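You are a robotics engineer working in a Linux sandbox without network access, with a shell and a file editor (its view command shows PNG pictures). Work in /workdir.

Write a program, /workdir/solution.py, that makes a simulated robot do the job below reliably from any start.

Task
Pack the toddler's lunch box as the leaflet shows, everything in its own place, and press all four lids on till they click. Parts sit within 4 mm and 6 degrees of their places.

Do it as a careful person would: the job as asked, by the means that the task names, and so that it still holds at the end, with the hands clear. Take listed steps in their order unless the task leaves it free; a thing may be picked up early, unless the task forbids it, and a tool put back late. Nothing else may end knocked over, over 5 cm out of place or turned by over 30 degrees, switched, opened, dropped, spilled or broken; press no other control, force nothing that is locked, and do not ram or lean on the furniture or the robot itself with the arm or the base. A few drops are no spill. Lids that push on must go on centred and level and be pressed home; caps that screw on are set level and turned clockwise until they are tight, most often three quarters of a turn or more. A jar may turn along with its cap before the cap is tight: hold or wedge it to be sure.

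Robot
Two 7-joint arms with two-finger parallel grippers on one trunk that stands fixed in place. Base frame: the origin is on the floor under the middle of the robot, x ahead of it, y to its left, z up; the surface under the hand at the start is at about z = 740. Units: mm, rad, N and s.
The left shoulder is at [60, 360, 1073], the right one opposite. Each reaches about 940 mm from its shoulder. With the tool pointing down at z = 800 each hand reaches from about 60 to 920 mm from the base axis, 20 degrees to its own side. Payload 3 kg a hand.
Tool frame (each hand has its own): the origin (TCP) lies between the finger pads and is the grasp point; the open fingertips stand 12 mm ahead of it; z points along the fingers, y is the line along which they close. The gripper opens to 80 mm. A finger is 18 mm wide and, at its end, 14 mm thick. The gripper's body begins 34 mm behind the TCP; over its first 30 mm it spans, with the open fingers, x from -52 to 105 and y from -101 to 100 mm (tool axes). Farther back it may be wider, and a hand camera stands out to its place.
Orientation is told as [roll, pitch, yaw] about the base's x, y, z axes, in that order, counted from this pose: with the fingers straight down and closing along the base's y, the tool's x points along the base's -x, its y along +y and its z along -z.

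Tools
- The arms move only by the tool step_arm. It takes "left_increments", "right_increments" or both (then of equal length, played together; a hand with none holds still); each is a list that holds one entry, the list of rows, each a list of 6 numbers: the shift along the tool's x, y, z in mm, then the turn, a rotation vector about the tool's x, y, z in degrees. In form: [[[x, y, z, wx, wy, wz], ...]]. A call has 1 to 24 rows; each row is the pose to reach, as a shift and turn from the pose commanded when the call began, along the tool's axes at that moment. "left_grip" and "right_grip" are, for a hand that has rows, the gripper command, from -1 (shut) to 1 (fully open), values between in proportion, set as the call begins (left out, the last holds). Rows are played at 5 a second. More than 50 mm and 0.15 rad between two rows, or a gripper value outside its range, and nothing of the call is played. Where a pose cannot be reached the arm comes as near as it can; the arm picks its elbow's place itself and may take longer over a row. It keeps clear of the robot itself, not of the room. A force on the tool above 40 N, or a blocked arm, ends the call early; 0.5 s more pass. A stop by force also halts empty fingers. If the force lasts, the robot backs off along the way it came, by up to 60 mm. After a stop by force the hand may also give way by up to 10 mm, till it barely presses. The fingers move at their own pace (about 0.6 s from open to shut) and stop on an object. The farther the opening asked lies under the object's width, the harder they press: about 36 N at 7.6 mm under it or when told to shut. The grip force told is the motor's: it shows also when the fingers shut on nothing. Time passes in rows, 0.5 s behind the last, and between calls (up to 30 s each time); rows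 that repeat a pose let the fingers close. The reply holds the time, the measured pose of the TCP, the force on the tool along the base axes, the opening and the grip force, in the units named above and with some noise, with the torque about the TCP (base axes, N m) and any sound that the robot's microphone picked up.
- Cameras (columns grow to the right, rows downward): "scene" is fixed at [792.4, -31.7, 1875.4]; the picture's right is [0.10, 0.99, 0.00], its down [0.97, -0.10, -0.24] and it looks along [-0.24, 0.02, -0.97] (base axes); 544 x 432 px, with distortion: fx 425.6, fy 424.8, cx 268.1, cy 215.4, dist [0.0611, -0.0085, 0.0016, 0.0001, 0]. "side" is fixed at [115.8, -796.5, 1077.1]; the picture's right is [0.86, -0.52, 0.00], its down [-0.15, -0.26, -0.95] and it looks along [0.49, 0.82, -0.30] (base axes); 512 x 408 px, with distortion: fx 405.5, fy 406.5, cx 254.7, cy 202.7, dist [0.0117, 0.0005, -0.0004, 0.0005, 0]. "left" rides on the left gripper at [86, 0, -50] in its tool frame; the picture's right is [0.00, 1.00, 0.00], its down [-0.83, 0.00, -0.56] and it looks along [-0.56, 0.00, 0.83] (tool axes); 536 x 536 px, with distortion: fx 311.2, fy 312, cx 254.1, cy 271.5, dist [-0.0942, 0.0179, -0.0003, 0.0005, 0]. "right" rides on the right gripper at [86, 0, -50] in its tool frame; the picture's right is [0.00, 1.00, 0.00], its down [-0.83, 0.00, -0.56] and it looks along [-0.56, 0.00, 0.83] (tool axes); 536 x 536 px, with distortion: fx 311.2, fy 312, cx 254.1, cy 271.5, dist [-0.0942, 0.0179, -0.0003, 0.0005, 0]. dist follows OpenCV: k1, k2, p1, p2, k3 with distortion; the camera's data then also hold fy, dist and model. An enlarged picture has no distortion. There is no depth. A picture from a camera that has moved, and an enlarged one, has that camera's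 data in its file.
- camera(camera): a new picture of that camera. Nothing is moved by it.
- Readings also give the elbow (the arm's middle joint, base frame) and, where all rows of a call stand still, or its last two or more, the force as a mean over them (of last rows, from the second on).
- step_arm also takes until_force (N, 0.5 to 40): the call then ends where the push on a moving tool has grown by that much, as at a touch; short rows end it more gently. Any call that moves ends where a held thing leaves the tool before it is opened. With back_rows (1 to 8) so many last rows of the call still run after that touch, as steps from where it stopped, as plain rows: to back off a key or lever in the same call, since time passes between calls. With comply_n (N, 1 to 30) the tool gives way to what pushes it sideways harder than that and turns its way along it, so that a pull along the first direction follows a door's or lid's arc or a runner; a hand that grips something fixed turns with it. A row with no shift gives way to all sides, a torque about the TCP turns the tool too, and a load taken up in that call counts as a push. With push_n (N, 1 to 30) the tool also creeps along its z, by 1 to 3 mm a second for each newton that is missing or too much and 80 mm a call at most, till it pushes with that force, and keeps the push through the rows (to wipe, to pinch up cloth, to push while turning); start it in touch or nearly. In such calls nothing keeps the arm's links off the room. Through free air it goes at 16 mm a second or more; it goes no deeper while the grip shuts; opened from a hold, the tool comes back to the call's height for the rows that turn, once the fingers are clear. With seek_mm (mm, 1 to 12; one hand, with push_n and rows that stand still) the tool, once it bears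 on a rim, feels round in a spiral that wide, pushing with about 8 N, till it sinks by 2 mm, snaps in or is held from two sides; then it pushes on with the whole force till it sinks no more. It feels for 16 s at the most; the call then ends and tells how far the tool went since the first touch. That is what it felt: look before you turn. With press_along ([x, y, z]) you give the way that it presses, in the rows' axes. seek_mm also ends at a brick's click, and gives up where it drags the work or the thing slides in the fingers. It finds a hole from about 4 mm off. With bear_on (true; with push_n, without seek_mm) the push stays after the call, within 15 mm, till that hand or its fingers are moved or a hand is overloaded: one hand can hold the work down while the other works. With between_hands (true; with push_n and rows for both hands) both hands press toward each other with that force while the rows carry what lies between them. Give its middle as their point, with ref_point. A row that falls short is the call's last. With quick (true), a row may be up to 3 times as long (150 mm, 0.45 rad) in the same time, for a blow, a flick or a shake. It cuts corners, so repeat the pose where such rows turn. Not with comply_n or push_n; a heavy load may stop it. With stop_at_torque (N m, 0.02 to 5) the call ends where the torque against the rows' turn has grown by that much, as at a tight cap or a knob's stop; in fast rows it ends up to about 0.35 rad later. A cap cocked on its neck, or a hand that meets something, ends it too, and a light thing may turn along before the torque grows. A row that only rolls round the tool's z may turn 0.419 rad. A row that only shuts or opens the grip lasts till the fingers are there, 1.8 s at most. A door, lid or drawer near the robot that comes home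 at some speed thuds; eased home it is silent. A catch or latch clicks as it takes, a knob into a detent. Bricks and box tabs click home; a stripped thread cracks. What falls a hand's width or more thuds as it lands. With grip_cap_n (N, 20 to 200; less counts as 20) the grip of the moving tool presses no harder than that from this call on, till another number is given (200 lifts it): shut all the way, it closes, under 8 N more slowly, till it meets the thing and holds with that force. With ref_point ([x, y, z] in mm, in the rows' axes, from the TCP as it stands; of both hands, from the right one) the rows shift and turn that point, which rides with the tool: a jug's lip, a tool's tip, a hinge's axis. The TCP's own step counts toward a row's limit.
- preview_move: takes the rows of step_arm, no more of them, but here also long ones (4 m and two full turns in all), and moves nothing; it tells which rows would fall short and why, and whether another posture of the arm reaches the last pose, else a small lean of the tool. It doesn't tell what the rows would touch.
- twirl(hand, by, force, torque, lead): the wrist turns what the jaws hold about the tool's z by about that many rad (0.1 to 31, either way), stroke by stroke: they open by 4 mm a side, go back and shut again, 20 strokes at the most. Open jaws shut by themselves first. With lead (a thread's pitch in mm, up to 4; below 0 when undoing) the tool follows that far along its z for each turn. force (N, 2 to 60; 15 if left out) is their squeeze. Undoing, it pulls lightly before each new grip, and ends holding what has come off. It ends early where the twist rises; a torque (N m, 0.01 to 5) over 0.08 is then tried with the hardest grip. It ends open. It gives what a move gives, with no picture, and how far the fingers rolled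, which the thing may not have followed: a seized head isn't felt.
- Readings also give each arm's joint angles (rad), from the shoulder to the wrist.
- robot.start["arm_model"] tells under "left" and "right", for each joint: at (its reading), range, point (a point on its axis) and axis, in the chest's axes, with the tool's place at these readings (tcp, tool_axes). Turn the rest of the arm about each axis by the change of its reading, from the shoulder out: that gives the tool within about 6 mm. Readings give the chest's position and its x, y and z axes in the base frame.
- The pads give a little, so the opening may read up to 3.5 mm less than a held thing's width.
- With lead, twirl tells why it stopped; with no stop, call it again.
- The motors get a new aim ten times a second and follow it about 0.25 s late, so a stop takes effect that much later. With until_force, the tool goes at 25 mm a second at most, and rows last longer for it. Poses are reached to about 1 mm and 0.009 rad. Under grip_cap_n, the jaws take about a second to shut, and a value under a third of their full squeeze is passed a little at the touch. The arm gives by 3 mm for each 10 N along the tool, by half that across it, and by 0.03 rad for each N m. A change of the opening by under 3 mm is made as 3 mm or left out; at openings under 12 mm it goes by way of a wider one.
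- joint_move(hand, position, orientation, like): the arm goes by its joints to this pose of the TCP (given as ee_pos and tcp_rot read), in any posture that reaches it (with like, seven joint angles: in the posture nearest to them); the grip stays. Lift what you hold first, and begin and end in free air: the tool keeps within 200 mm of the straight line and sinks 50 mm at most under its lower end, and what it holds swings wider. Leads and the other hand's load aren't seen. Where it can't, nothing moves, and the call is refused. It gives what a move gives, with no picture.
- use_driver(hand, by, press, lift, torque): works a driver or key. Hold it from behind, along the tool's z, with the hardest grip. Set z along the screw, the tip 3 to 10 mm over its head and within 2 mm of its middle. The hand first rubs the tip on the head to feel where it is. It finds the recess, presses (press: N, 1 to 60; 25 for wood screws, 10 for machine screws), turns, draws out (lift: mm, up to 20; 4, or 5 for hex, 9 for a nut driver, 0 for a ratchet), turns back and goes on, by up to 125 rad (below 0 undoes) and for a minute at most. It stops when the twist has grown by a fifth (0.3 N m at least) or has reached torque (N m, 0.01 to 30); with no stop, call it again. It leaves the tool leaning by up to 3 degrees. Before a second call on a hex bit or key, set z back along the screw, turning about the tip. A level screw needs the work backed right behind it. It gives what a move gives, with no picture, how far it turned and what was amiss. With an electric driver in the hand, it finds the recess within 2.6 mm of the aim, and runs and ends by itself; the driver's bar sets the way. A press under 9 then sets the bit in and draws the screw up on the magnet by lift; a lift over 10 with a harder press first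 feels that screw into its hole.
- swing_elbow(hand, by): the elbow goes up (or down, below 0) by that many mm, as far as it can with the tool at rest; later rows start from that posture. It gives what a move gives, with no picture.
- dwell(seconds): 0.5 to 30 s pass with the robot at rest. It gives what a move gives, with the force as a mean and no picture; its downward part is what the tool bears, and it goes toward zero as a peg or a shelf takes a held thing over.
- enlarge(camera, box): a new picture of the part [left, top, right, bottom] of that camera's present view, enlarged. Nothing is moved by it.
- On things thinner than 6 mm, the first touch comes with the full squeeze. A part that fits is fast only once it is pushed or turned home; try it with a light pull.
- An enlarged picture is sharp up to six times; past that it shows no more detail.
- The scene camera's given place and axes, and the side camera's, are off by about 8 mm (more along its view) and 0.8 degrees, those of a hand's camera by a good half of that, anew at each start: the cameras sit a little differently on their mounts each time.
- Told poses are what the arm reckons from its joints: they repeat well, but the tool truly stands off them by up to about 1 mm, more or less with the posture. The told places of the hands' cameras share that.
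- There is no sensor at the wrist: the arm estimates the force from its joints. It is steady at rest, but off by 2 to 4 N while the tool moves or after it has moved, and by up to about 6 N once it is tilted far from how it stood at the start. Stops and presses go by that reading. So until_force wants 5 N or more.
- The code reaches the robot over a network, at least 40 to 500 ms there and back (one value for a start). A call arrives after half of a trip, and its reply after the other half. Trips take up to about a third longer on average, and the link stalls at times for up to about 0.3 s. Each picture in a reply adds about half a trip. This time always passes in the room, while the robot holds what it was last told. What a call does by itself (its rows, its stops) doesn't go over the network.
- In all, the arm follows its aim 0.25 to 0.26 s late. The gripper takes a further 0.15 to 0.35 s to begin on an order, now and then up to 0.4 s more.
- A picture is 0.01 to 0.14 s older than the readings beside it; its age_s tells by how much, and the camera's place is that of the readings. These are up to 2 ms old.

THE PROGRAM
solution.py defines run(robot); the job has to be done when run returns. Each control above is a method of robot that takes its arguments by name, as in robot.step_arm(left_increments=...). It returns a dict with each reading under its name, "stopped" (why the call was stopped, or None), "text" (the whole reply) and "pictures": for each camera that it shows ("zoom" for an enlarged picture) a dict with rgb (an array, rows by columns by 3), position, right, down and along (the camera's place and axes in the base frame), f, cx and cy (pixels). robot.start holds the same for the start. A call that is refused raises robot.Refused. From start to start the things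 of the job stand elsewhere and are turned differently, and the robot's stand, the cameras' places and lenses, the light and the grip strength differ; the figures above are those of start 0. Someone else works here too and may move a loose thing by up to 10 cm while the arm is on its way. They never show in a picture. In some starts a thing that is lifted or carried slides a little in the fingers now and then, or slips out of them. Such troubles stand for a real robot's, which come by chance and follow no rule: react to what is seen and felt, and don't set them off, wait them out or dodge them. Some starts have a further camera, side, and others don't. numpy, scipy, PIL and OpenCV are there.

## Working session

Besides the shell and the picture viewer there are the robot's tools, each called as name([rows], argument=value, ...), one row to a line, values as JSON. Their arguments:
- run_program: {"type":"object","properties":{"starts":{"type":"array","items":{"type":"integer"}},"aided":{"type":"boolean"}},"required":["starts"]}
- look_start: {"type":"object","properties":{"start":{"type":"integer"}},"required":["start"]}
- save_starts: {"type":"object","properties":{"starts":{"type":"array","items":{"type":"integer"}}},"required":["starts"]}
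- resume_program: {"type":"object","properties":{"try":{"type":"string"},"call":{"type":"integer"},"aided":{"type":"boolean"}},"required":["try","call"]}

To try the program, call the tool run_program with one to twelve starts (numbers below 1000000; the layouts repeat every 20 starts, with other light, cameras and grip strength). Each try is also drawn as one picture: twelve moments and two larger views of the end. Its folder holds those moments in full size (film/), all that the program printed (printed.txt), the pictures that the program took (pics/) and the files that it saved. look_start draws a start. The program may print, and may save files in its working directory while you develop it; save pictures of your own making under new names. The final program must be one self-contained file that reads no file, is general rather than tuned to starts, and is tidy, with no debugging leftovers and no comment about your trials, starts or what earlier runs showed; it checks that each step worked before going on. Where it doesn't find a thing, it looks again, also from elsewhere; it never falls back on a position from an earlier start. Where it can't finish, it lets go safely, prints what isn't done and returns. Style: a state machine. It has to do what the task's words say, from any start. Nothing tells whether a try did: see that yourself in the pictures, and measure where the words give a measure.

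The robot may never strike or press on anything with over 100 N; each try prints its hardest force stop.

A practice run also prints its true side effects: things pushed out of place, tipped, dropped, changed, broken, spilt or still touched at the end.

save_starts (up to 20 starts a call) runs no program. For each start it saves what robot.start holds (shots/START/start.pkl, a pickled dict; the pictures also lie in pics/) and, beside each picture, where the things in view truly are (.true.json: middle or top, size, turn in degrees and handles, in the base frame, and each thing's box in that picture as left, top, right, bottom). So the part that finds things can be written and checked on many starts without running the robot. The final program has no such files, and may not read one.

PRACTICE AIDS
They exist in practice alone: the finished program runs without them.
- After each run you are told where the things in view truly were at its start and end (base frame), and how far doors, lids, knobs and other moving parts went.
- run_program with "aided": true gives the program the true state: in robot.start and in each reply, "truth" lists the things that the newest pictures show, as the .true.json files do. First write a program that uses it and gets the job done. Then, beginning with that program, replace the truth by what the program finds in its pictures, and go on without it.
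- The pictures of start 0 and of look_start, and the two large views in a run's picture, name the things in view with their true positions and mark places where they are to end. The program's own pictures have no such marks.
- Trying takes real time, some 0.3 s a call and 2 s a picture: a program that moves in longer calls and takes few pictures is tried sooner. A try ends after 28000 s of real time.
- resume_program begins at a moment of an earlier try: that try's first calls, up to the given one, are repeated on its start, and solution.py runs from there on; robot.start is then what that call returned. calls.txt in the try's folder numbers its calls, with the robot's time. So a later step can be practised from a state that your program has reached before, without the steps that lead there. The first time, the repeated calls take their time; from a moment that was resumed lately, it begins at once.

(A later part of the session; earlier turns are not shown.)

```bash
cd /workdir; cat src/a_core.py src/b_shapes.py
```

```text
"""Packs a toddler's lunch box as its leaflet shows, with two arms and their hand cameras.

The program is a state machine (class Packer). It calibrates both hand cameras on the box,
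surveys the table, and takes each part through find, plan, grasp, carry, set, press and check.
Poses are 4 x 4 matrices in the base frame; lengths are in mm, angles in rad, forces in N.
"""
from contextlib import suppress
from copy import copy
from dataclasses import dataclass, field, replace
from functools import cached_property, lru_cache
from itertools import product

import cv2
import numpy as np
from scipy.spatial.transform import Rotation

TABLE = 740.0
DEG, QUARTER = np.pi / 180, np.pi / 2
UP = np.array([0.0, 0.0, 1.0])


# ----------------------------------------------------------------------------- geometry

def turn(vector):
    """Rotation matrix of a rotation vector."""
    return cv2.Rodrigues(np.asarray(vector, float))[0]


def turn_vector(matrix):
    return Rotation.from_matrix(matrix).as_rotvec()


def pose(position=(0, 0, 0), rotation=None):
    result = np.eye(4)
    result[:3, 3] = position
    if rotation is not None:
        result[:3, :3] = rotation
    return result


def level(x, y, z, yaw=0.0):
    return pose((x, y, z), turn((0, 0, yaw)))


def inverse(frame):
    return pose(-frame[:3, :3].T @ frame[:3, 3], frame[:3, :3].T)


def apply(frame, points):
    return np.asarray(points, float) @ frame[:3, :3].T + frame[:3, 3]


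def shifted(frame, shift):
    return pose(frame[:3, 3] + shift, frame[:3, :3])


def raised_to(frame, height):
    return shifted(frame, UP * (height - frame[2, 3]))


def unit(vector):
    return vector / (np.linalg.norm(vector, axis=-1, keepdims=True) + 1e-12)


def wrap(angle, period=2 * np.pi):
    return (angle + period / 2) % period - period / 2


def lean_of(axis):
    """The horizontal rotation vector that takes the vertical to this axis."""
    across = np.array([-axis[1], axis[0], 0.0])
    return unit(across) * np.arctan2(np.linalg.norm(across), axis[2])


def tilt_of(frame):
    return np.arccos(np.clip(frame[2, 2], -1, 1))


def yaw_of(frame):
    upright = turn(-lean_of(frame[:3, 2])) @ frame[:3, :3]
    return np.arctan2(upright[1, 0], upright[0, 0])


def gap(first, second):
    """Horizontal distance between two poses."""
    return np.linalg.norm(first[:2, 3] - second[:2, 3])


def angle_between(first, second):
    return np.arccos(np.clip((np.trace(first[:3, :3].T @ second[:3, :3]) - 1) / 2, -1, 1))


def disc(radius):
    return cv2.getStructuringElement(cv2.MORPH_ELLIPSE, (2 * radius + 1,) * 2)


DOWN = pose(rotation=np.diag([-1.0, 1.0, -1.0]))


def tool(position, yaw, lean=(0, 0, 0)):
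    """Tool pose with the fingers down, turned by yaw and then leant by a rotation vector."""
    return pose(position, turn(lean) @ turn((0, 0, yaw))) @ DOWN


# ----------------------------------------------------------------------------- arms

STILL = [0.0] * 6
FINGERTIP = 12.0            # ahead of the TCP
OUT_OF_REACH = "out of reach"


class Fault(Exception):
    """A step did not work; the state machine decides what follows."""


class Arm:
    """One arm: what it can reach, its straight moves and its gripper."""

    HAND, WRIST, UPPER_ARM, FOREARM = 207.0, 88.0, 327.0, 393.0
    SPAN, FOLDED = 715.0, 228.0     # the most and the least from shoulder to wrist
    ELBOW_ROOM = 290.0              # kept from the other hand's home

    def __init__(self, robot, name, readings):
        self.robot, self.name, self.readings = robot, name, readings
        self.side = 1 if name == "left" else -1
        self.shoulder = np.array([60.0, 360.0 * self.side, 1073.0])
        self.home = tool((380, 440 * self.side, 1060), 0)
        self.mount, self.balance = np.zeros(6), np.ones(3)      # its camera's pose error and colour cast
        self.handicap = 0.0                                     # added to the cost of its plans
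        self.clicked = False

    def read(self, key):
        return self.readings[f"{self.name}_{key}"]

    @property
    def pose(self):
        rotation = Rotation.from_euler("xyz", self.read("tcp_rot")).as_matrix()
        return pose(self.read("ee_pos"), rotation) @ DOWN

    @property
    def opening(self):
        return self.read("grip_width")

    @property
    def wound(self):
        """How far the upper arm has crept round its own axis."""
        return abs(self.read("joint angles")[2])

    def bearing(self, position):
        offset = position - self.shoulder
        return np.arctan2(offset[1], offset[0])

    def twist(self, frame):
        """The hand's turn from the middle of the last joint's range."""
        return wrap(yaw_of(frame @ DOWN) - self.bearing(frame[:3, 3]) + self.side * 45 * DEG)

    def reserve(self, frame):
        """How much farther the arm could stretch at this pose."""
        axis = frame[:3, 2]
        offset = frame[:3, 3] - self.HAND * axis - self.shoulder
        along = offset @ axis
        across = np.sqrt(max(offset @ offset - along ** 2, 0))
        return self.SPAN - np.hypot(along, across - self.WRIST)

    def wrist_bend(self, frame):
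        """About how far the hand is bent in from the line of the forearm."""
        offset = frame[:3, 3] - self.HAND * frame[:3, 2] - self.shoulder
        outward = unit(offset * (1, 1, 0))
        across, rise = offset @ outward - self.WRIST, offset[2]
        span = np.hypot(across, rise)
        opening = np.arccos(np.clip((self.FOREARM ** 2 + span ** 2 - self.UPPER_ARM ** 2) / (2 * self.FOREARM * span), -1, 1))
        return 78 * DEG + np.arctan2(rise, across) - opening - np.arcsin(frame[:3, 2] @ outward)

    def cramped(self, frame):
        """Whether the elbow would fold too far at this pose or straight above it."""
        nearest = raised_to(frame, max(frame[2, 3], self.shoulder[2] + self.HAND * frame[2, 2]))
        return self.reserve(nearest) > self.SPAN - self.FOLDED

    def reaches(self, frame):
        return (self.reserve(frame) > 0 and not self.cramped(frame) and abs(self.twist(frame)) < 157 * DEG
                and self.wrist_bend(frame) > -22 * DEG
                and np.linalg.norm(frame[:2, 3] * (1, -1) - self.home[:2, 3]) > self.ELBOW_ROOM)

    def within_reach(self, frame):
        """The pose, moved towards the shoulder or away from it as far as need be."""
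        inward = unit((self.shoulder - frame[:3, 3]) * (1, 1, 0)) * (-1 if self.cramped(frame) else 1)
        nearer = (shifted(frame, distance * inward) for distance in range(0, 300, 10))
        return next((near for near in nearer if self.reaches(near) and self.reserve(near) > 12), frame)

    def line(self, start, end, step):
        """Poses from start to end, turning the way that the last joint allows."""
        ends = []
        for frame in (start, end):
            yaw = self.twist(frame) + self.bearing(frame[:3, 3]) - self.side * 45 * DEG
            ends.append(np.r_[frame[:3, 3], yaw, lean_of(-frame[:3, 2])])
        change = ends[1] - ends[0]
        angle = abs(change[3]) + np.linalg.norm(change[4:])
        count = int(np.ceil(max(np.linalg.norm(change[:3]) / step, angle / 0.135, 1)))
        values = ends[0] + np.arange(1, count + 1)[:, None] / count * change
        return [tool(value[:3], value[3], value[4:]) for value in values]

    def rows(self, frames):
        steps = inverse(self.pose) @ np.array(frames)
        return [[*map(float, step[:3, 3]), *map(float, turn_vector(step[:3, :3]) / DEG)] for step in steps]

    def call(self, rows, opening=None, **options):
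        if opening is not None:
            options[f"{self.name}_grip"] = float(np.clip(opening / 40 - 1, -1, 1))
        reply = self.robot.step_arm(**{f"{self.name}_increments": [rows]}, **options)
        self.readings.update(reply)
        self.clicked |= "snap" in reply["text"].partition("heard")[2]
        return reply

    def move(self, *goals, step=45.0, **options):
        """Goes through the goals in straight lines; returns why it stopped early, or None."""
        frames, start = [], self.pose
        for goal in goals:
            frames += self.line(start, goal, step)
            start = goal
        frames.append(start)
        for first in range(0, len(frames), 24):
            reply = self.call(self.rows(frames[first:first + 24]), **options)
            if reply["stopped"]:
                return reply["stopped"]
            if OUT_OF_REACH in reply["text"] and np.linalg.norm(
                    self.pose[:3, 3] - frames[first:first + 24][-1][:3, 3]) > 3:
                return OUT_OF_REACH
        return None

    def grip(self, opening, settle=False):
        """Drives the jaws to this opening with the arm at rest; on soft food they take a while to settle."""
        if self.call([STILL] * 3, opening)["stopped"] or settle:
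            for _ in range(5):
                before = self.opening
                if not self.call([STILL] * 3)["stopped"] and abs(self.opening - before) < 0.5:
                    break

    def holds(self, soft=False):
        """Whether the jaws press on something. The press on soft food is faint, so it is felt several times."""
        for _ in range(4):
            if self.read("grip_force") > (0.5 if soft else 5) and self.opening > 1.5:
                return True
            self.readings.update(self.robot.dwell(seconds=0.5))
        return False

    def unwind(self):
        """Brings the joints back to their plain posture, with the hand at home."""
        plain = [0.25 * self.side, -0.7, 0.0, 2.73, 0.0, 1.1, 0.25 * self.side]
        with suppress(self.robot.Refused):
            self.readings.update(self.robot.joint_move(
                hand=self.name, position=self.home[:3, 3].tolist(), orientation=[0.0, 0.0, 0.0], like=plain))


# ----------------------------------------------------------------------------- the parts

def ring(length, width, radius, z, steps=6):
    """A rectangle with round corners (a circle if the radius is half its size) at height z."""
    angles = np.linspace(0, np.pi / 2, steps)
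    corners = []
    for quarter, (sx, sy) in enumerate([(1, 1), (-1, 1), (-1, -1), (1, -1)]):
        a = angles + quarter * np.pi / 2
        corners.append(np.c_[sx * (length / 2 - radius) + radius * np.cos(a),
                             sy * (width / 2 - radius) + radius * np.sin(a), np.full(steps, z)])
    return np.vstack(corners)


def circle(radius, z):
    return ring(2 * radius, 2 * radius, radius, z, 13)


def slab(length, width, height, corner, edge, at=(0, 0, 0)):
    """Surface points of an upright block or disc with rounded edges, its foot at `at`."""
    rings = []
    for angle in np.linspace(0, np.pi / 2, 4):
        inset, rise = edge * (1 - np.cos(angle)), edge * (1 - np.sin(angle))
        for z in (rise, height - rise):
            rings.append(ring(length - 2 * inset, width - 2 * inset, max(corner - inset, 0), z,
                              13 if corner > 10 else 4))
    return np.vstack(rings) + at


def block(x, y, z):
    """The eight corners of a block given by its extents."""
    return np.array([(a, b, c) for a in x for b in y for c in z], float)


def lying(points, rotation):
    """The frame of a body that is turned by a rotation vector and rests on the level z = 0."""
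    frame = pose(rotation=turn(rotation))
    placed = apply(frame, points)
    return shifted(frame, -np.r_[(placed.min(0) + placed.max(0))[:2] / 2, placed[:, 2].min()])


@dataclass(eq=False)
class Kind:
    """A sort of thing. Its frame stands in the middle of its foot, x along its length."""
    name: str
    colour: str
    symmetry: int                               # equal turns about z; 0 for round
    hulls: list                                 # convex bodies that show: (points, colour)
    faces: list = field(default_factory=list)   # flat faces, anticlockwise: (points, colour)
    solids: list = None                         # convex bodies that hide things and stop the hand
    count: int = 1
    falls: tuple = ()                           # turns to the other ways in which it may be lying
    tumbles: tuple = ()                         # and to those in which it may land when dropped

    def __post_init__(self):
        self.solids = self.solids or [points for points, _ in self.hulls]
        self.points = np.vstack([points for points, _ in self.hulls])
        self.centres = [(points.min(0) + points.max(0)) / 2 for points, _ in self.hulls]
        self.size = np.ptp(self.points, axis=0)
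        self.middle = np.array([0, 0, self.size[2] / 2])
        self.rests = [np.eye(4)] + [lying(self.points, np.array(fall) * DEG) for fall in self.falls]
        self.landings = self.rests + [lying(self.points, np.array(fall) * DEG) for fall in self.tumbles]


def gripped(kind, opening):
    """A thing as it looks in the jaws.

    Soft food is squeezed, a rice cake's top merges with its side, and the long divider's sides mirror the box.
    """
    if kind is LONG_DIVIDER:
        return Kind(kind.name, kind.colour, kind.symmetry, [(kind.points, "mirroring lime")])
    scale = (1, min((opening + 1) / kind.size[1], 1) if kind in FOOD else 1, 1)
    hulls, faces = ([(points * scale, colour) for points, colour in parts] for parts in (kind.hulls, kind.faces))
    return Kind(kind.name, kind.colour, kind.symmetry, hulls, [] if kind is RICE_CAKE else faces)


def crown(kind):
    """A thing as it looks in a compartment, where its sides are in the dark."""
    colour = "reddish" if kind in CUTLERY else kind.colour
    tops = [(points[points[:, 2] > points[:, 2].max() - 2], colour) for points, _ in kind.hulls]
    return Kind(kind.name, colour, kind.symmetry, tops)


def make_pot(colour):
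    body = np.vstack([circle(21.8, 0), circle(23, 3.5), circle(25, 38)])
    return Kind(f"{colour} pot", colour, 0, [(body, colour)], tumbles=([0, 87, 0],))


def make_disc(name, diameter, height, edge, count):
    return Kind(name, "white", 0, [(slab(diameter, diameter, height, diameter / 2, edge), "white")],
                [(circle(diameter / 2 - 0.15, height - 0.7 * edge), "white")], count=count)


def make_divider(name, colour, length, count):
    body = np.vstack([ring(length - 8, 3.4, 0, 0, 1), ring(length, 3.4, 0, 5, 1), ring(length, 3.4, 0, 36, 1)])
    return Kind(name, colour, 2, [(body, colour)], count=count, tumbles=([90, 0, 0],))


def make_cutlery(name, colour, head):
    handle = slab(62, 16.5, 15.5, 3.3, 3.3, (-21, 0, 0))
    return Kind(name, colour, 1, [(handle, colour), (head, colour)], tumbles=([90, 0, 0],))


def make_sandwich():
    jam = np.array([[25, -22, 9.7], [25, 22, 9.7], [25, 22, 14], [25, -22, 14]])
    faces = [(apply(level(0, 0, 0, k * np.pi / 2), jam), "jam") for k in range(4)]
    return Kind("sandwich", "bread", 4, [(slab(50, 50, 22, 3, 2.5), "bread")], faces, count=2)


def make_muffin():
    dome = [circle(25.3 * np.cos(a), 25.5 + 16 * np.sin(a)) for a in np.radians([0, 15, 30, 45, 60, 75, 88])]
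    case = np.vstack([circle(17.8, 0), circle(24.3, 25.3)])
    return Kind("muffin", "brown", 0, [(np.vstack(dome), "brown"), (case, "white")], falls=([0, 75, 0],))


def make_box():
    body = np.vstack([ring(172, 238, 5, 1.3), ring(172, 238, 5, RIM - 1), ring(170.6, 236.6, 4.4, RIM)])
    walls = [block((s * 83, s * 86), (-119, 119), (0, RIM)) for s in (-1, 1)]
    walls += [block((-86, 86), (s * 116, s * 119), (0, RIM)) for s in (-1, 1)]
    return Kind("lunch box", "blue", 1, [(body, "blue")], solids=walls + PARTITIONS)


def make_cover():
    plate = slab(245.5, 180, 13, 8, 5)
    return Kind("box lid", "lime", 2, [(plate, "lime")], solids=[plate, block((-45, 45), (-7, 7), (13, 38))])


def make_leaflet():
    """It leans back from its foot, along its own y."""
    sheet = np.array([(x, 150 * k, 2 + 265 * k) for x in (-210.5, 210.5) for k in (0, 1)])
    steps = [block((-208, 208), (2.5 * k + 4, 155), (0, 4.5 * k + 4.5)) for k in range(60)]
    return Kind("leaflet", "white", 1, [(sheet, "white")], solids=steps)


FLOOR, RIM, SLOTS = 4.0, 56.0, (-36, 0, 36)
PARTITIONS = [block((47, 50), (-116, 116), (0, 40)), block((-83, 47), (-90, -87), (0, 40)),
              block((50, 83), (-1.5, 1.5), (0, 40))]
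BOX, COVER, LEAFLET = make_box(), make_cover(), make_leaflet()
BOARD = Kind("cutting board", "wood", 2, [(slab(250, 165, 10, 4, 3), "wood")])
RACK = Kind("rack", "tan", 2, [(slab(170, 106, 6, 1, 1), "tan")],
            solids=[block((-85, 85), (-53, 53), (0, 6))] + [
                block((-50, 50), (y + s * 3, y + s * 9), (0, 17)) for y in SLOTS for s in (-1, 1)])
LONG_DIVIDER = make_divider("long divider", "lime", 201, 1)
SHORT_DIVIDER = make_divider("short divider", "yellow", 128, 2)
NOTCHES = {LONG_DIVIDER: [(x, 0, z) for x in (-34.5, 34.5) for z in range(22, 35, 2)],
           SHORT_DIVIDER: [(0, 0, z) for z in range(2, 15, 2)]}
ORANGE_POT, GREEN_POT, PURPLE_POT = (make_pot(colour) for colour in ("orange", "green", "purple"))
POT_LID = make_disc("pot lid", 56.7, 11.3, 1.5, 3)
RICE_CAKE = make_disc("rice cake", 50, 16, 2.8, 2)
SANDWICH, MUFFIN = make_sandwich(), make_muffin()
FORK = make_cutlery("fork", "pink", slab(29.6, 21.7, 4, 1.5, 1.5, (37, 0, 4.65)))
SPOON = make_cutlery("spoon", "red", np.vstack([circle(8.4, 3.5), circle(12, 8.7)]) * (1.18, 1, 1) + (37.3, 0, 0))
ICE_PACK = Kind("ice pack", "ice", 2, [(slab(118.3, 20.2, 45.6, 3.7, 3.7), "ice")], tumbles=([90, 0, 0],))
SUPPORTS, DIVIDERS = (BOARD, RACK), (LONG_DIVIDER, SHORT_DIVIDER)
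POTS, FOOD, CUTLERY = (ORANGE_POT, GREEN_POT, PURPLE_POT), (RICE_CAKE, SANDWICH, MUFFIN), (FORK, SPOON)
LONG = (*DIVIDERS, *CUTLERY, ICE_PACK)
PARTS = (*LONG, *POTS, POT_LID, *FOOD)
KINDS = (BOX, LEAFLET, COVER) + SUPPORTS + PARTS
```

```bash
cd /workdir; cat src/c_vision.py src/d_search.py
```

```text
# ----------------------------------------------------------------------------- seeing

# colour: middle of its hues, their half range, least and greatest saturation
COLOURS = {
    "blue": (216, 14, 0.45, 2), "lime": (79, 15, 0.45, 2), "green": (110, 20, 0.4, 2),
    "yellow": (50, 13, 0.5, 2), "orange": (19, 11, 0.68, 2), "brown": (20, 11, 0.48, 2),
    "red": (2, 11, 0.5, 2), "jam": (358, 22, 0.42, 2), "pink": (338, 17, 0.25, 0.8), "warm pink": (348, 27, 0.25, 2),
    "purple": (255, 30, 0.35, 2), "ice": (187, 20, 0.17, 0.65), "wood": (38, 13, 0.26, 0.75),
    "tan": (25, 11, 0.42, 0.9), "mirroring lime": (100, 78, 0.15, 2), "reddish": (350, 42, 0.15, 2),
    "bread": (50, 18, 0.1, 0.46), "white": (45, 400, -1, 0.3),
}
PALE = ("white", "bread")


def hand_blocks(opening):
    """The gripper's body, pads and fingers in the tool frame."""
    half = opening / 2
    blocks = [block((-32, 32), (-101, 101), (-64, -34))]
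    for s in (-1, 1):
        blocks += [block((-9, 9), (s * half, s * (half + 14)), (-9, 12)),
                   block((-11, 11), (s * (half + 4), s * (half + 21)), (-16, -9)),
                   block((-11, 11), (s * (half + 8), s * (half + 27)), (-34, -16))]
    return blocks


def hidden(eye, points, frame, solids, swell=0.0):
    """Which points the bounding blocks of some solids hide from the eye."""
    start = apply(inverse(frame), eye)
    rays = apply(inverse(frame), points) - start + 1e-9
    near = (np.array([solid.min(0) for solid in solids])[:, None] - swell - start) / rays
    far = (np.array([solid.max(0) for solid in solids])[:, None] + swell - start) / rays
    enter, leave = np.minimum(near, far).max(2), np.maximum(near, far).min(2)
    return np.any((enter < leave) & (leave > 0) & (enter < 1 - (1.5 + 2 * swell) / np.linalg.norm(rays, axis=1)), axis=0)


class View:
    """A hand camera's picture with the pose of the camera and of its tool."""

    def __init__(self, picture, tool_pose, opening, mount, balance):
        axes = np.array([picture["right"], picture["down"], picture["along"]]).T
        self.told = pose(picture["position"], turn(turn_vector(axes)))
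        self.tool, self.hand = tool_pose, hand_blocks(opening)
        self.focal = np.array([picture["f"], picture.get("fy", picture["f"])])
        self.centre = np.array([picture["cx"], picture["cy"]])
        self.dist = np.array(picture.get("dist", np.zeros(5)), float)
        self.raw = picture["rgb"]
        self.limit = np.array(self.raw.shape[1::-1]) - 1
        self.remount(mount)
        self.rebalance(balance)

    def remount(self, mount):
        self.frame = self.told @ pose(mount[:3], turn(mount[3:]))
        self.eye = self.frame[:3, 3]

    def rebalance(self, balance):
        self.image = cv2.GaussianBlur((self.raw / balance).astype(np.float32), (0, 0), 0.8)
        self.maps = {}

    def brightened(self):
        """The same view with its shadows lifted."""
        view = copy(self)
        view.image, view.maps = 255 * (self.image / 255) ** 0.6, {}
        return view

    def project(self, points):
        """Pixels and depths of points in the base frame."""
        local = (points - self.eye) @ self.frame[:3, :3]
        depth = np.maximum(local[:, 2], 1.0)
        x, y = np.clip(local[:, :2] / depth[:, None], -1.5, 1.5).T
        k1, k2, p1, p2, k3 = self.dist
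        r = x * x + y * y
        gain = 1 + r * (k1 + r * (k2 + r * k3))
        bent = np.c_[x * gain + 2 * p1 * x * y + p2 * (r + 2 * x * x), y * gain + p1 * (r + 2 * y * y) + 2 * p2 * x * y]
        return bent * self.focal + self.centre, depth

    def sees(self, points, margin=4):
        """Which points lie in the picture and not behind the robot's own hand."""
        pixels, depth = self.project(points)
        inside = (depth > 20) & np.all((pixels > margin) & (pixels < self.limit - margin), axis=1)
        return inside & ~hidden(self.eye, points, self.tool, self.hand, 1.0)

    @cached_property
    def field(self):
        """1 for the pixels that show the room, 0 for those of the hand and of the picture's border."""
        rows, columns = np.mgrid[:self.limit[1] + 1:4, :self.limit[0] + 1:4]
        flat = cv2.undistortPoints(((np.c_[columns.ravel(), rows.ravel()] - self.centre) / self.focal)[:, None],
                                   np.eye(3), self.dist)[:, 0]
        seen = self.sees(apply(self.frame, 500 * np.c_[flat, np.ones(len(flat))])).reshape(rows.shape)
        return cv2.resize(cv2.erode(seen.astype(np.uint8), np.ones((3, 3))), self.raw.shape[1::-1])

    def sample(self, image, pixels):
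        return cv2.remap(image, pixels.astype(np.float32), None, cv2.INTER_LINEAR, borderMode=cv2.BORDER_REPLICATE)

    def likeness(self, colour):
        """For each pixel, from 0 to 1, how well it has this colour."""
        middle, spread, least, most = COLOURS[colour]
        hue, saturation, value = cv2.split(cv2.cvtColor(self.image / 255, cv2.COLOR_RGB2HSV))
        terms = [(spread - abs(wrap(hue - middle, 360))) / 6, (saturation - least) / 0.12,
                 (most - saturation) / 0.12, (value - 0.04) / 0.04]
        return np.clip(np.min(terms, axis=0) + 0.5, 0, 1).astype(np.float32)

    def contrast(self, colour):
        """A map that falls where a thing of this colour ends; pale things end where it gets darker."""
        if colour not in self.maps:
            like = self.likeness(colour)
            self.maps = dict(list(self.maps.items())[-1:])      # they are large, so two are kept at most
            self.maps[colour] = 0.8 * (np.log(self.image[..., 1:] + 12).sum(2) + like) if colour in PALE else like
        return self.maps[colour]


def along_polygon(corners, spacing):
    """Evenly spread points on a closed polygon, and its direction at each."""
    sides = np.roll(corners, -1, axis=0) - corners
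    lengths = np.linalg.norm(sides, axis=1)
    ends = np.cumsum(lengths)
    marks = np.arange(spacing / 2, ends[-1], spacing)
    index = np.searchsorted(ends, marks)
    direction = unit(sides[index])
    return corners[index] + direction * (marks - ends[index] + lengths[index])[:, None], direction


def outline(kind, frame, view, screens=()):
    """The edges that a thing should show: per colour, its points, their pixels, outward normals and depths."""
    eye = apply(inverse(frame), view.eye)
    gaze = unit(kind.points.mean(0) - eye)
    across = unit(np.cross(gaze, [0.31, 0.95, 0.05]))
    axes = np.array([across, np.cross(gaze, across), gaze]).T

    def flat(points):
        local = (points - eye) @ axes
        return (100 * local[:, :2] / np.maximum(local[:, 2:], 1.0)).astype(np.float32)

    loops = [(points[cv2.convexHull(flat(points), returnPoints=False)[::-1, 0]], colour) for points, colour in kind.hulls]
    bodies = len(loops)
    for points, colour in kind.faces:
        normal = unit(np.cross(points - points[0], np.roll(points, -1, axis=0) - points[0]).sum(0))
        seen = flat(points) * np.float32(view.focal[0] / 100)
        if normal @ (eye - points.mean(0)) > 0 and cv2.contourArea(seen) > 1.8 * cv2.arcLength(seen, True):
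            loops.append((points, colour))
    result = []
    for number, (corners, colour) in enumerate(loops):
        points, direction = along_polygon(corners, np.clip(max(kind.size) / 30, 2.0, 4.0))
        placed = apply(frame, points)
        keep = view.sees(placed)
        for other in range(bodies if number < bodies else 0):
            if np.linalg.norm(kind.centres[other] - eye) < np.linalg.norm(kind.centres[number] - eye):
                border = flat(loops[other][0])
                sides = unit(np.roll(border, -1, axis=0) - border)
                offsets = flat(points)[:, None] - border
                keep &= (offsets[..., 1] * sides[:, 0] - offsets[..., 0] * sides[:, 1]).max(1) > 0.05
        for screen in screens:
            keep &= ~hidden(view.eye, placed, screen.frame, screen.kind.solids, 0.5)
        if keep.any():
            pixels, depth = view.project(placed[keep])
            tangent = unit(view.project(apply(frame, points[keep] + 0.2 * direction[keep]))[0] - pixels)
            result.append((colour, points[keep], pixels, np.c_[-tangent[:, 1], tangent[:, 0]], depth))
    return result


def match(kind, frame, view, reach, screens=()):
    """Finds, within reach (mm) of each outline point, the edge in the picture.

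    Returns rows of: the point (3), its edge's pixel (2), the normal (2), mm per pixel, the edge's
    clearness from 0 to 1, and its offset in pixels.
    """
    found = [np.zeros((0, 10))]
    for colour, points, pixels, normals, depth in outline(kind, frame, view, screens):
        if colour == "pink" and abs(frame[2, 0]) > 0.7:     # on its end, the fork is lit by what it stands on
            colour = "warm pink"
        scale = depth / view.focal[0]
        span = np.clip(reach / scale, 2.0, 40.0)
        steps = np.arange(-int(span.max()) - 4, int(span.max()) + 5.0)
        line = pixels[:, None] + normals[:, None] * steps[:, None]
        aside = 1.3 * normals[:, None, ::-1] * (1, -1)
        colours = sum(view.sample(view.image, line + k * aside) for k in (-1, 0, 1)) / 3
        inside = view.sample(view.contrast(colour), line)
        change = (colours[:, 2:] - colours[:, :-2]) / 2
        if colour not in PALE:
            change -= 0.85 * change.mean(2, keepdims=True)
        slope = np.linalg.norm(change, axis=2)
        slope, before, after = slope[:, 2:-2], slope[:, 1:-3], slope[:, 3:-1]
        light = (colours[:, 1:-5] + colours[:, 5:-1]).max(2) / 2 + 25
        fall = np.clip((inside[:, :-6] + inside[:, 1:-5] - inside[:, 5:-1] - inside[:, 6:]) / 2, 0, 1)
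        clear = np.minimum(slope / light / 0.035, 1) * (0.2 + 0.8 * np.minimum(2 * fall, 1))
        offset = steps[3:-3] + np.clip((before - after) / (2 * (before + after - 2 * slope) - 1e-6), -0.5, 0.5)
        peak = (slope >= before) & (slope > after) & (abs(offset) <= span[:, None])
        merit = peak * clear * (slope / light) ** 0.3 * np.exp(-(offset / span[:, None]) ** 2)
        best = np.arange(len(points)), merit.argmax(1)
        found.append(np.c_[points, pixels + normals * offset[best][:, None], normals, scale,
                           clear[best] * peak[best], offset[best]])
    return np.vstack(found)


def misses(edges, frame, view):
    """How far, in pixels, a thing's outline lies from the edges found."""
    return ((view.project(apply(frame, edges[:, :3]))[0] - edges[:, 3:5]) * edges[:, 5:7]).sum(1)


def adjust(residuals, nudges, weights, tolerance, prior):
    """Robust Gauss-Newton: the small change of parameters that makes residuals and prior least."""
    change = np.zeros(len(nudges))
    base, base_prior = residuals(change), prior(change)
    probes = np.diag(nudges)
    slopes = np.array([residuals(probe) - base for probe in probes]).T
    prior_slopes = np.array([prior(probe) - base_prior for probe in probes]).T
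    for _ in range(6):
        weight = weights / (1 + ((base + slopes @ change) / tolerance) ** 2) ** 2
        normal = slopes.T @ (slopes * weight[:, None]) + prior_slopes.T @ prior_slopes + 1e-7 * np.eye(len(change))
        change = -np.linalg.solve(normal, slopes.T @ (weight * base) + prior_slopes.T @ base_prior)
    return change * nudges


def moved(frame, change, about):
    """A frame shifted by change[:3] and turned by change[3:] about a point of its own."""
    pivot, rotation = apply(frame, about), turn(change[3:])
    return pose(pivot + change[:3] - rotation @ pivot, rotation) @ frame


def rolled(frame, kind, angle):
    """A thing's frame turned about its length."""
    return moved(frame, np.r_[0, 0, 0, angle * frame[:3, 0]], kind.middle)


@dataclass(eq=False)
class Thing:
    kind: Kind
    frame: np.ndarray
    score: float = 0.0      # the share of its outline that the pictures bear out
    seen: int = 0           # how many outline points were in view
    perched: bool = False   # whether it rests in the box or on another part

    @property
    def middle(self):
        return apply(self.frame, self.kind.middle)

    @property
    def overturned(self):
        """Whether it is a long thing on its side, back or end."""
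        return self.kind in LONG and tilt_of(self.frame) > 45 * DEG

    @property
    def roll(self):
        """How far a long thing that lies is rolled over, in whole quarter turns."""
        along, across, up = self.frame[2, :3]
        return QUARTER * round(np.arctan2(across, up) / QUARTER) if self.kind in LONG and abs(along) < 0.8 else 0.0

    @property
    def straightened(self):
        """Its frame without its lean; a round thing that has fallen over keeps that."""
        if not self.kind.symmetry and tilt_of(self.frame) > 35 * DEG:
            return self.frame
        axis = self.frame[:3, abs(self.frame[2, :3]).argmax()]
        return moved(self.frame, np.r_[0, 0, 0, -lean_of(axis * np.sign(axis[2]))], self.kind.middle)

    @property
    def footprint(self):
        return cv2.convexHull(apply(self.frame, self.kind.points)[:, :2].astype(np.float32))

    @property
    def trust(self):
        """The score, less where little of the outline was in view."""
        return self.score * self.seen / (self.seen + 60)


def fit(kind, frame, views, prior, reaches=(8, 6, 4, 3, 2, 1.5), screens=()):
    """Moves a thing from this frame until its outline lies on the edges in the views.

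    prior(frame) gives further residuals that say where the thing can be.
    """
    for reach in reaches:
        sets = [(match(kind, frame, view, reach, screens), view) for view in views]
        edges = np.vstack([found for found, _ in sets])
        if len(edges) < 8:
            return Thing(kind, frame)
        change = adjust(
            lambda c: np.concatenate([misses(found, moved(frame, c, kind.middle), view) for found, view in sets]),
            np.array([0.05] * 3 + [0.001] * 3), 0.3 * edges[:, 8], np.maximum(0.6 * reach / edges[:, 7], 1.2),
            lambda c: prior(moved(frame, c, kind.middle)))
        frame = moved(frame, change, kind.middle)
    edges = np.vstack([match(kind, frame, view, 2.0, screens) for view in views])
    near = abs(edges[:, 9]) < np.maximum(1.0 / edges[:, 7], 1.2)
    return Thing(kind, frame, float((near * edges[:, 8]).sum() / max(len(edges), 30)), len(edges))


def snugness(thing, views, screens):
    """How closely, from 0 to 1, a thing's outline lies on those of its edges that enlarged views show."""
    edges = np.vstack([match(thing.kind, thing.frame, view, 1.5, screens) for view in views])
    return edges[:, 8] @ np.exp(-(edges[:, 9] * edges[:, 7] / 0.35) ** 2) / (edges[:, 8].sum() + 1)


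def resting(kind, start, height=0.3, lean=0.001):
    """Prior for a thing that keeps the height and the lean of its start, within these slacks."""
    level_of = apply(start, kind.middle)[2]
    return lambda frame: np.r_[(apply(frame, kind.middle)[2] - level_of) / height, (frame[2, :3] - start[2, :3]) / lean]


def close_to(start, about, slacks, axes=np.eye(3)):
    """Prior for a thing near its start; slacks are for the shifts of a point and the turns, along these axes."""
    def prior(frame):
        shift = apply(frame, about) - apply(start, about)
        return np.r_[shift @ axes, turn_vector(frame[:3, :3] @ start[:3, :3].T) @ axes] / slacks
    return prior


def facing(box_frame, views):
    """The box's frame the right way round: its outline is the same both ways, but not its partitions."""
    def evidence(frame):
        total = 0.0
        for view, partition in product(views, PARTITIONS[:2]):
            low, high = partition.min(0), partition.max(0)
            across = np.eye(3)[np.argmin(high - low)]
            middle, along = (low + high) / 2 + UP * high[2] / 2, (high - low) * (1 - across - UP)
            line = middle + np.linspace(-0.4, 0.4, 25)[:, None] * along
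            points = apply(frame, line[:, None] + np.arange(-4, 5)[:, None] * across)
            if view.sees(points[:, 4]).all():
                light = view.sample(view.image, view.project(points.reshape(-1, 3))[0].reshape(25, 9, 2)).sum(2)
                total += abs(np.median(np.diff(np.log(light + 15)), axis=0)).sum()
        return total

    return max((box_frame, box_frame @ level(0, 0, 0, np.pi)), key=evidence)


def notched(divider, views):
    """A fallen divider's frame the right way round: its outline is much the same both ways, but not its notches."""
    kind = divider.kind

    def filled(frame):
        return sum(view.sample(view.contrast(kind.colour), view.project(apply(frame, NOTCHES[kind]))[0][None]).sum()
                   for view in views)

    return min((divider.frame, rolled(divider.frame, kind, np.pi)), key=filled)


def calibrate(views, box_frame):
    """The error of a hand camera's told pose, and the fitted box, from views of the box."""
    mount = np.zeros(6)
    spread = np.array([5, 5, 5, 0.01, 0.01, 0.01])

    def placed(change):
        for view in views:
            view.remount(mount + change[:6])
        return moved(box_frame, np.r_[change[6:8], 0, 0, 0, change[8]], np.zeros(3))

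    def residuals(change):
        frame = placed(change)
        return np.concatenate([misses(found, frame, view) for found, view in sets])

    box_frame = placed(np.zeros(9))
    for reach in (14, 10, 6, 4, 3, 2, 2):
        sets = [(match(BOX, box_frame, view, reach), view) for view in views]
        edges = np.vstack([found for found, _ in sets])
        change = adjust(residuals, np.array([0.05] * 3 + [2e-4] * 3 + [0.05, 0.05, 5e-4]), 0.3 * edges[:, 8],
                        np.maximum(0.6 * reach / edges[:, 7], 1.0), lambda c: (mount + c[:6]) / spread)
        box_frame = placed(change)
        mount = mount + change[:6]
    return mount, fit(BOX, box_frame, views, None, reaches=())


def table_colour(views):
    """The colour cast of a camera: the tint of the grey table top in its pictures."""
    tints = []
    for view in views:
        pixels = view.raw[:int(0.6 * view.limit[1]):4, ::4].reshape(-1, 3).astype(float)
        top = pixels.max(1)
        grey = (np.ptp(pixels, axis=1) < 0.35 * top) & (top > 60) & (top < 190)
        tints.append(pixels[grey] / pixels[grey].mean(1, keepdims=True))
    return np.median(np.vstack(tints), axis=0)


# ----------------------------------------------------------------------------- finding

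GRID = 3.0
CREDIBLE = 0.38
WORK_AREA = np.array([[240.0, -720.0], [1060.0, 720.0]])


def covers(footprint, point, margin=0.0):
    return cv2.pointPolygonTest(footprint, tuple(map(float, point[:2])), True) > -margin


def plan_view(colour, height, views, area):
    """How strongly the views show a colour at each place of a level plane."""
    x, y = np.mgrid[area[0, 0]:area[1, 0]:GRID, area[0, 1]:area[1, 1]:GRID]
    points = np.c_[x.ravel(), y.ravel(), np.full(x.size, height)]
    total, weights = np.zeros(x.shape), np.full(x.shape, 0.03)
    for view in views:
        pixels = view.project(points)[0].reshape(*x.shape, 2)
        steepness = ((view.eye[2] - height) / np.linalg.norm(points - view.eye, axis=1)).reshape(x.shape)
        weight = view.sample(view.field, pixels) * steepness ** 4
        table = np.median(view.contrast(colour)[view.field > 0][::16])
        total += weight * np.maximum(view.sample(view.contrast(colour), pixels) - table, -0.1)
        weights += weight
    return (total / weights).astype(np.float32)


def stencil(kind, frame):
    """A filter that answers to a thing's footprint standing out from its surround."""
    half = int(np.linalg.norm(kind.size[:2]) / 2 / GRID) + 9
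    inside = np.zeros((2 * half + 1,) * 2, np.uint8)
    for points, colour in kind.hulls:
        if colour == kind.colour:
            corners = (apply(frame, points)[:, 1::-1] / GRID + half) * 16
            cv2.fillConvexPoly(inside, cv2.convexHull(corners.astype(np.int32)), 1, shift=4)
    smear = int((0.55 * kind.size[2] - kind.size[1]) / 2 / GRID)
    if smear > 0:
        inside = cv2.dilate(inside, disc(smear))
    away = cv2.distanceTransform(1 - inside, cv2.DIST_L2, 3)
    core = (inside > 0) & (cv2.distanceTransform(inside, cv2.DIST_L2, 3) < 7)
    surround = (away > 1) & (away < 6)
    return (core / core.sum() - surround / surround.sum()).astype(np.float32)


def guesses(kind, rest, views, area, number, taken, floor=TABLE):
    """The likeliest frames on a floor, away from the taken footprints, for a thing that lies in this way."""
    coloured = apply(rest, np.vstack([points for points, colour in kind.hulls if colour == kind.colour]))
    rest = shifted(rest, (coloured.min(0) + coloured.max(0)) * (-0.5, -0.5, 0))
    image = plan_view(kind.colour, floor + (RIM if kind is BOX else min(coloured[:, 2].max(), 22) + 2), views, area)
    order = kind.symmetry if tilt_of(rest) < 0.1 else 1
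    step = np.clip(14 / max(kind.size[:2]), 4 * DEG, 30 * DEG)
    yaws = np.arange(0, 2 * np.pi / order, step) if order else [0.0]
    answers = np.array([cv2.filter2D(image, -1, stencil(kind, level(0, 0, 0, yaw) @ rest)) for yaw in yaws])
    best = answers.max(0)
    peaks = np.argwhere((best == cv2.dilate(best, np.ones((9, 9)))) & (best > 0.1))
    peaks = [peak for peak in peaks if not any(covers(footprint, area[0] + GRID * peak) for footprint in taken)]
    frames = []
    for i, j in sorted(peaks, key=lambda peak: -best[tuple(peak)])[:number]:
        yaw = yaws[answers[:, i, j].argmax()]
        turns = [0] if order != 1 else [0, np.pi] if kind.symmetry else np.arange(8) * np.pi / 4
        frames += [level(*(area[0] + GRID * np.array([i, j])), floor, yaw + extra) @ rest for extra in turns]
    return frames


def best_views(kind, frame, views, number=4):
    """The views that show most of a thing, and from nearest."""
    points = apply(frame, kind.points[::max(len(kind.points) // 24, 1)])
    merits = [view.sees(points).mean() ** 2 / np.linalg.norm(view.eye - frame[:3, 3]) for view in views]
    return [views[k] for k in np.argsort(merits)[::-1][:number] if merits[k] > 0.1 * max(merits)]


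def footings(kind, frame, supports):
    """The ways in which a thing at this place may rest: on the table, on a support, or against its edge.

    Yields each as a starting frame, its prior and the handicap of its score.
    """
    middle = apply(frame, kind.middle)
    base = shifted(frame, UP * (TABLE - apply(frame, kind.points)[:, 2].min()))
    on_table = True
    for support in supports:
        local, half = apply(inverse(support.frame), middle)[:2], support.kind.size[:2] / 2
        outward = local - np.clip(local, -half + 6, half - 6)
        beyond, height = (abs(local) - half).max(), support.kind.size[2]
        on_table &= beyond > -6
        if beyond < 6:
            start = shifted(base, UP * height)
            yield start, resting(kind, start), 0.0
        if -6 < beyond < max(kind.size[:2]) / 2 + 8 and kind.size[0] < 150:
            down = unit(support.frame[:3, :2] @ outward)
            slope = np.arctan2(height, max(kind.size[:2]) * 0.75)
            start = moved(base, np.r_[0, 0, height * 0.7, slope * np.cross(UP, down)], kind.middle)
            yield start, resting(kind, start, 2.0, 0.1), 0.03
    if on_table:
        yield base, resting(kind, base), 0.0


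def settle(kind, frame, views, supports, screens=(), reaches=(10, 6, 4, 2.5, 1.5)):
    """The best fit of a thing near this frame."""
    views = best_views(kind, frame, views)
    fits = [Thing(kind, frame)]
    for start, prior, handicap in footings(kind, frame, supports) if views else ():
        fits.append(fit(kind, start, views, prior, reaches, screens))
        fits[-1].score -= handicap
    return max(fits, key=lambda thing: thing.score)


def search(kind, views, known=(), area=WORK_AREA):
    """All that looks like this kind of thing in the views, apart from the known things; the best first."""
    supports = [thing for thing in known if thing.kind in SUPPORTS]
    screens = [thing for thing in known if thing.kind in (BOX, RACK)]
    taken = [thing.footprint for thing in known if thing.kind not in SUPPORTS]
    number = kind.count + (9 if kind.colour in PALE else 3)
    reaches = (25, 15, 10, 6, 4, 2.5, 1.5) if kind.size[0] > 150 else (10, 6, 4, 2.5, 1.5)
    frames = [frame for rest in kind.rests for frame in guesses(kind, rest, views, area, number, taken)]
    if kind in DIVIDERS:
        frames += [rack.frame @ level(0, y, 0) for rack in supports if rack.kind is RACK for y in SLOTS]
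    found = [settle(kind, frame, views, supports, screens, reaches) for frame in frames]
    if kind is BOX:     # its narrow compartments are so dark that a fit may leave them out
        found += [settle(kind, thing.frame @ level(x, y, 0), views, supports, screens, reaches)
                  for thing in sorted(found, key=lambda thing: -thing.trust)[:3:2] if thing.score < 0.85
                  for x, y in ((35, 0), (-35, 0), (0, 35), (0, -35))]
    return sorted(found, key=lambda thing: -thing.trust)


def tumbled(kind, views, known, area):
    """The best fit of a dropped thing that may have landed at any height and lean, in views from several sides."""
    alike = [thing for thing in known if thing.kind.colour == kind.colour or {thing.kind.colour, kind.colour} <= set(PALE)]
    screens = [thing for thing in known if thing.kind in (BOX, RACK, *DIVIDERS)]
    fits = [Thing(kind, np.eye(4))]
    for floor, rest in product(TABLE + np.array([4, 24, 44]), kind.landings):
        taken = [thing.footprint for thing in alike if thing.middle[2] > floor - 10]
        for frame in guesses(kind, rest, views, area, 3, taken, floor):
            found = fit(kind, frame, views, resting(kind, frame, 15, 0.4), (14, 10, 7, 5, 3, 2, 1.5), screens)
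            if (apply(found.frame, kind.points)[:, 2].min() > TABLE - 3
                    and all(np.linalg.norm(found.middle - thing.middle) > 10 for thing in alike)):
                found.perched = True
                fits.append(found)
    return max(fits, key=lambda thing: thing.trust)


def overlap(first, second):
    """Whether two fitted things claim the same room."""
    return (first.kind in SUPPORTS) == (second.kind in SUPPORTS) and (
        covers(first.footprint, second.middle, 6) or covers(second.footprint, first.middle, 6))


def discover(wanted, views, known, area=WORK_AREA):
    """Looks for as many things of each kind as wanted says, apart from the known ones."""
    found = []
    for group in ((BOX, LEAFLET, COVER, BOARD, RACK), PARTS):
        fits = [thing for kind in group if wanted.get(kind) for thing in search(kind, views, known + found, area)]
        for thing in sorted(fits, key=lambda thing: -thing.trust):
            if (thing.trust > CREDIBLE and sum(other.kind is thing.kind for other in found) < wanted[thing.kind]
                    and not any(overlap(thing, other) for other in known + found)):
                found.append(thing)
    return found
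```

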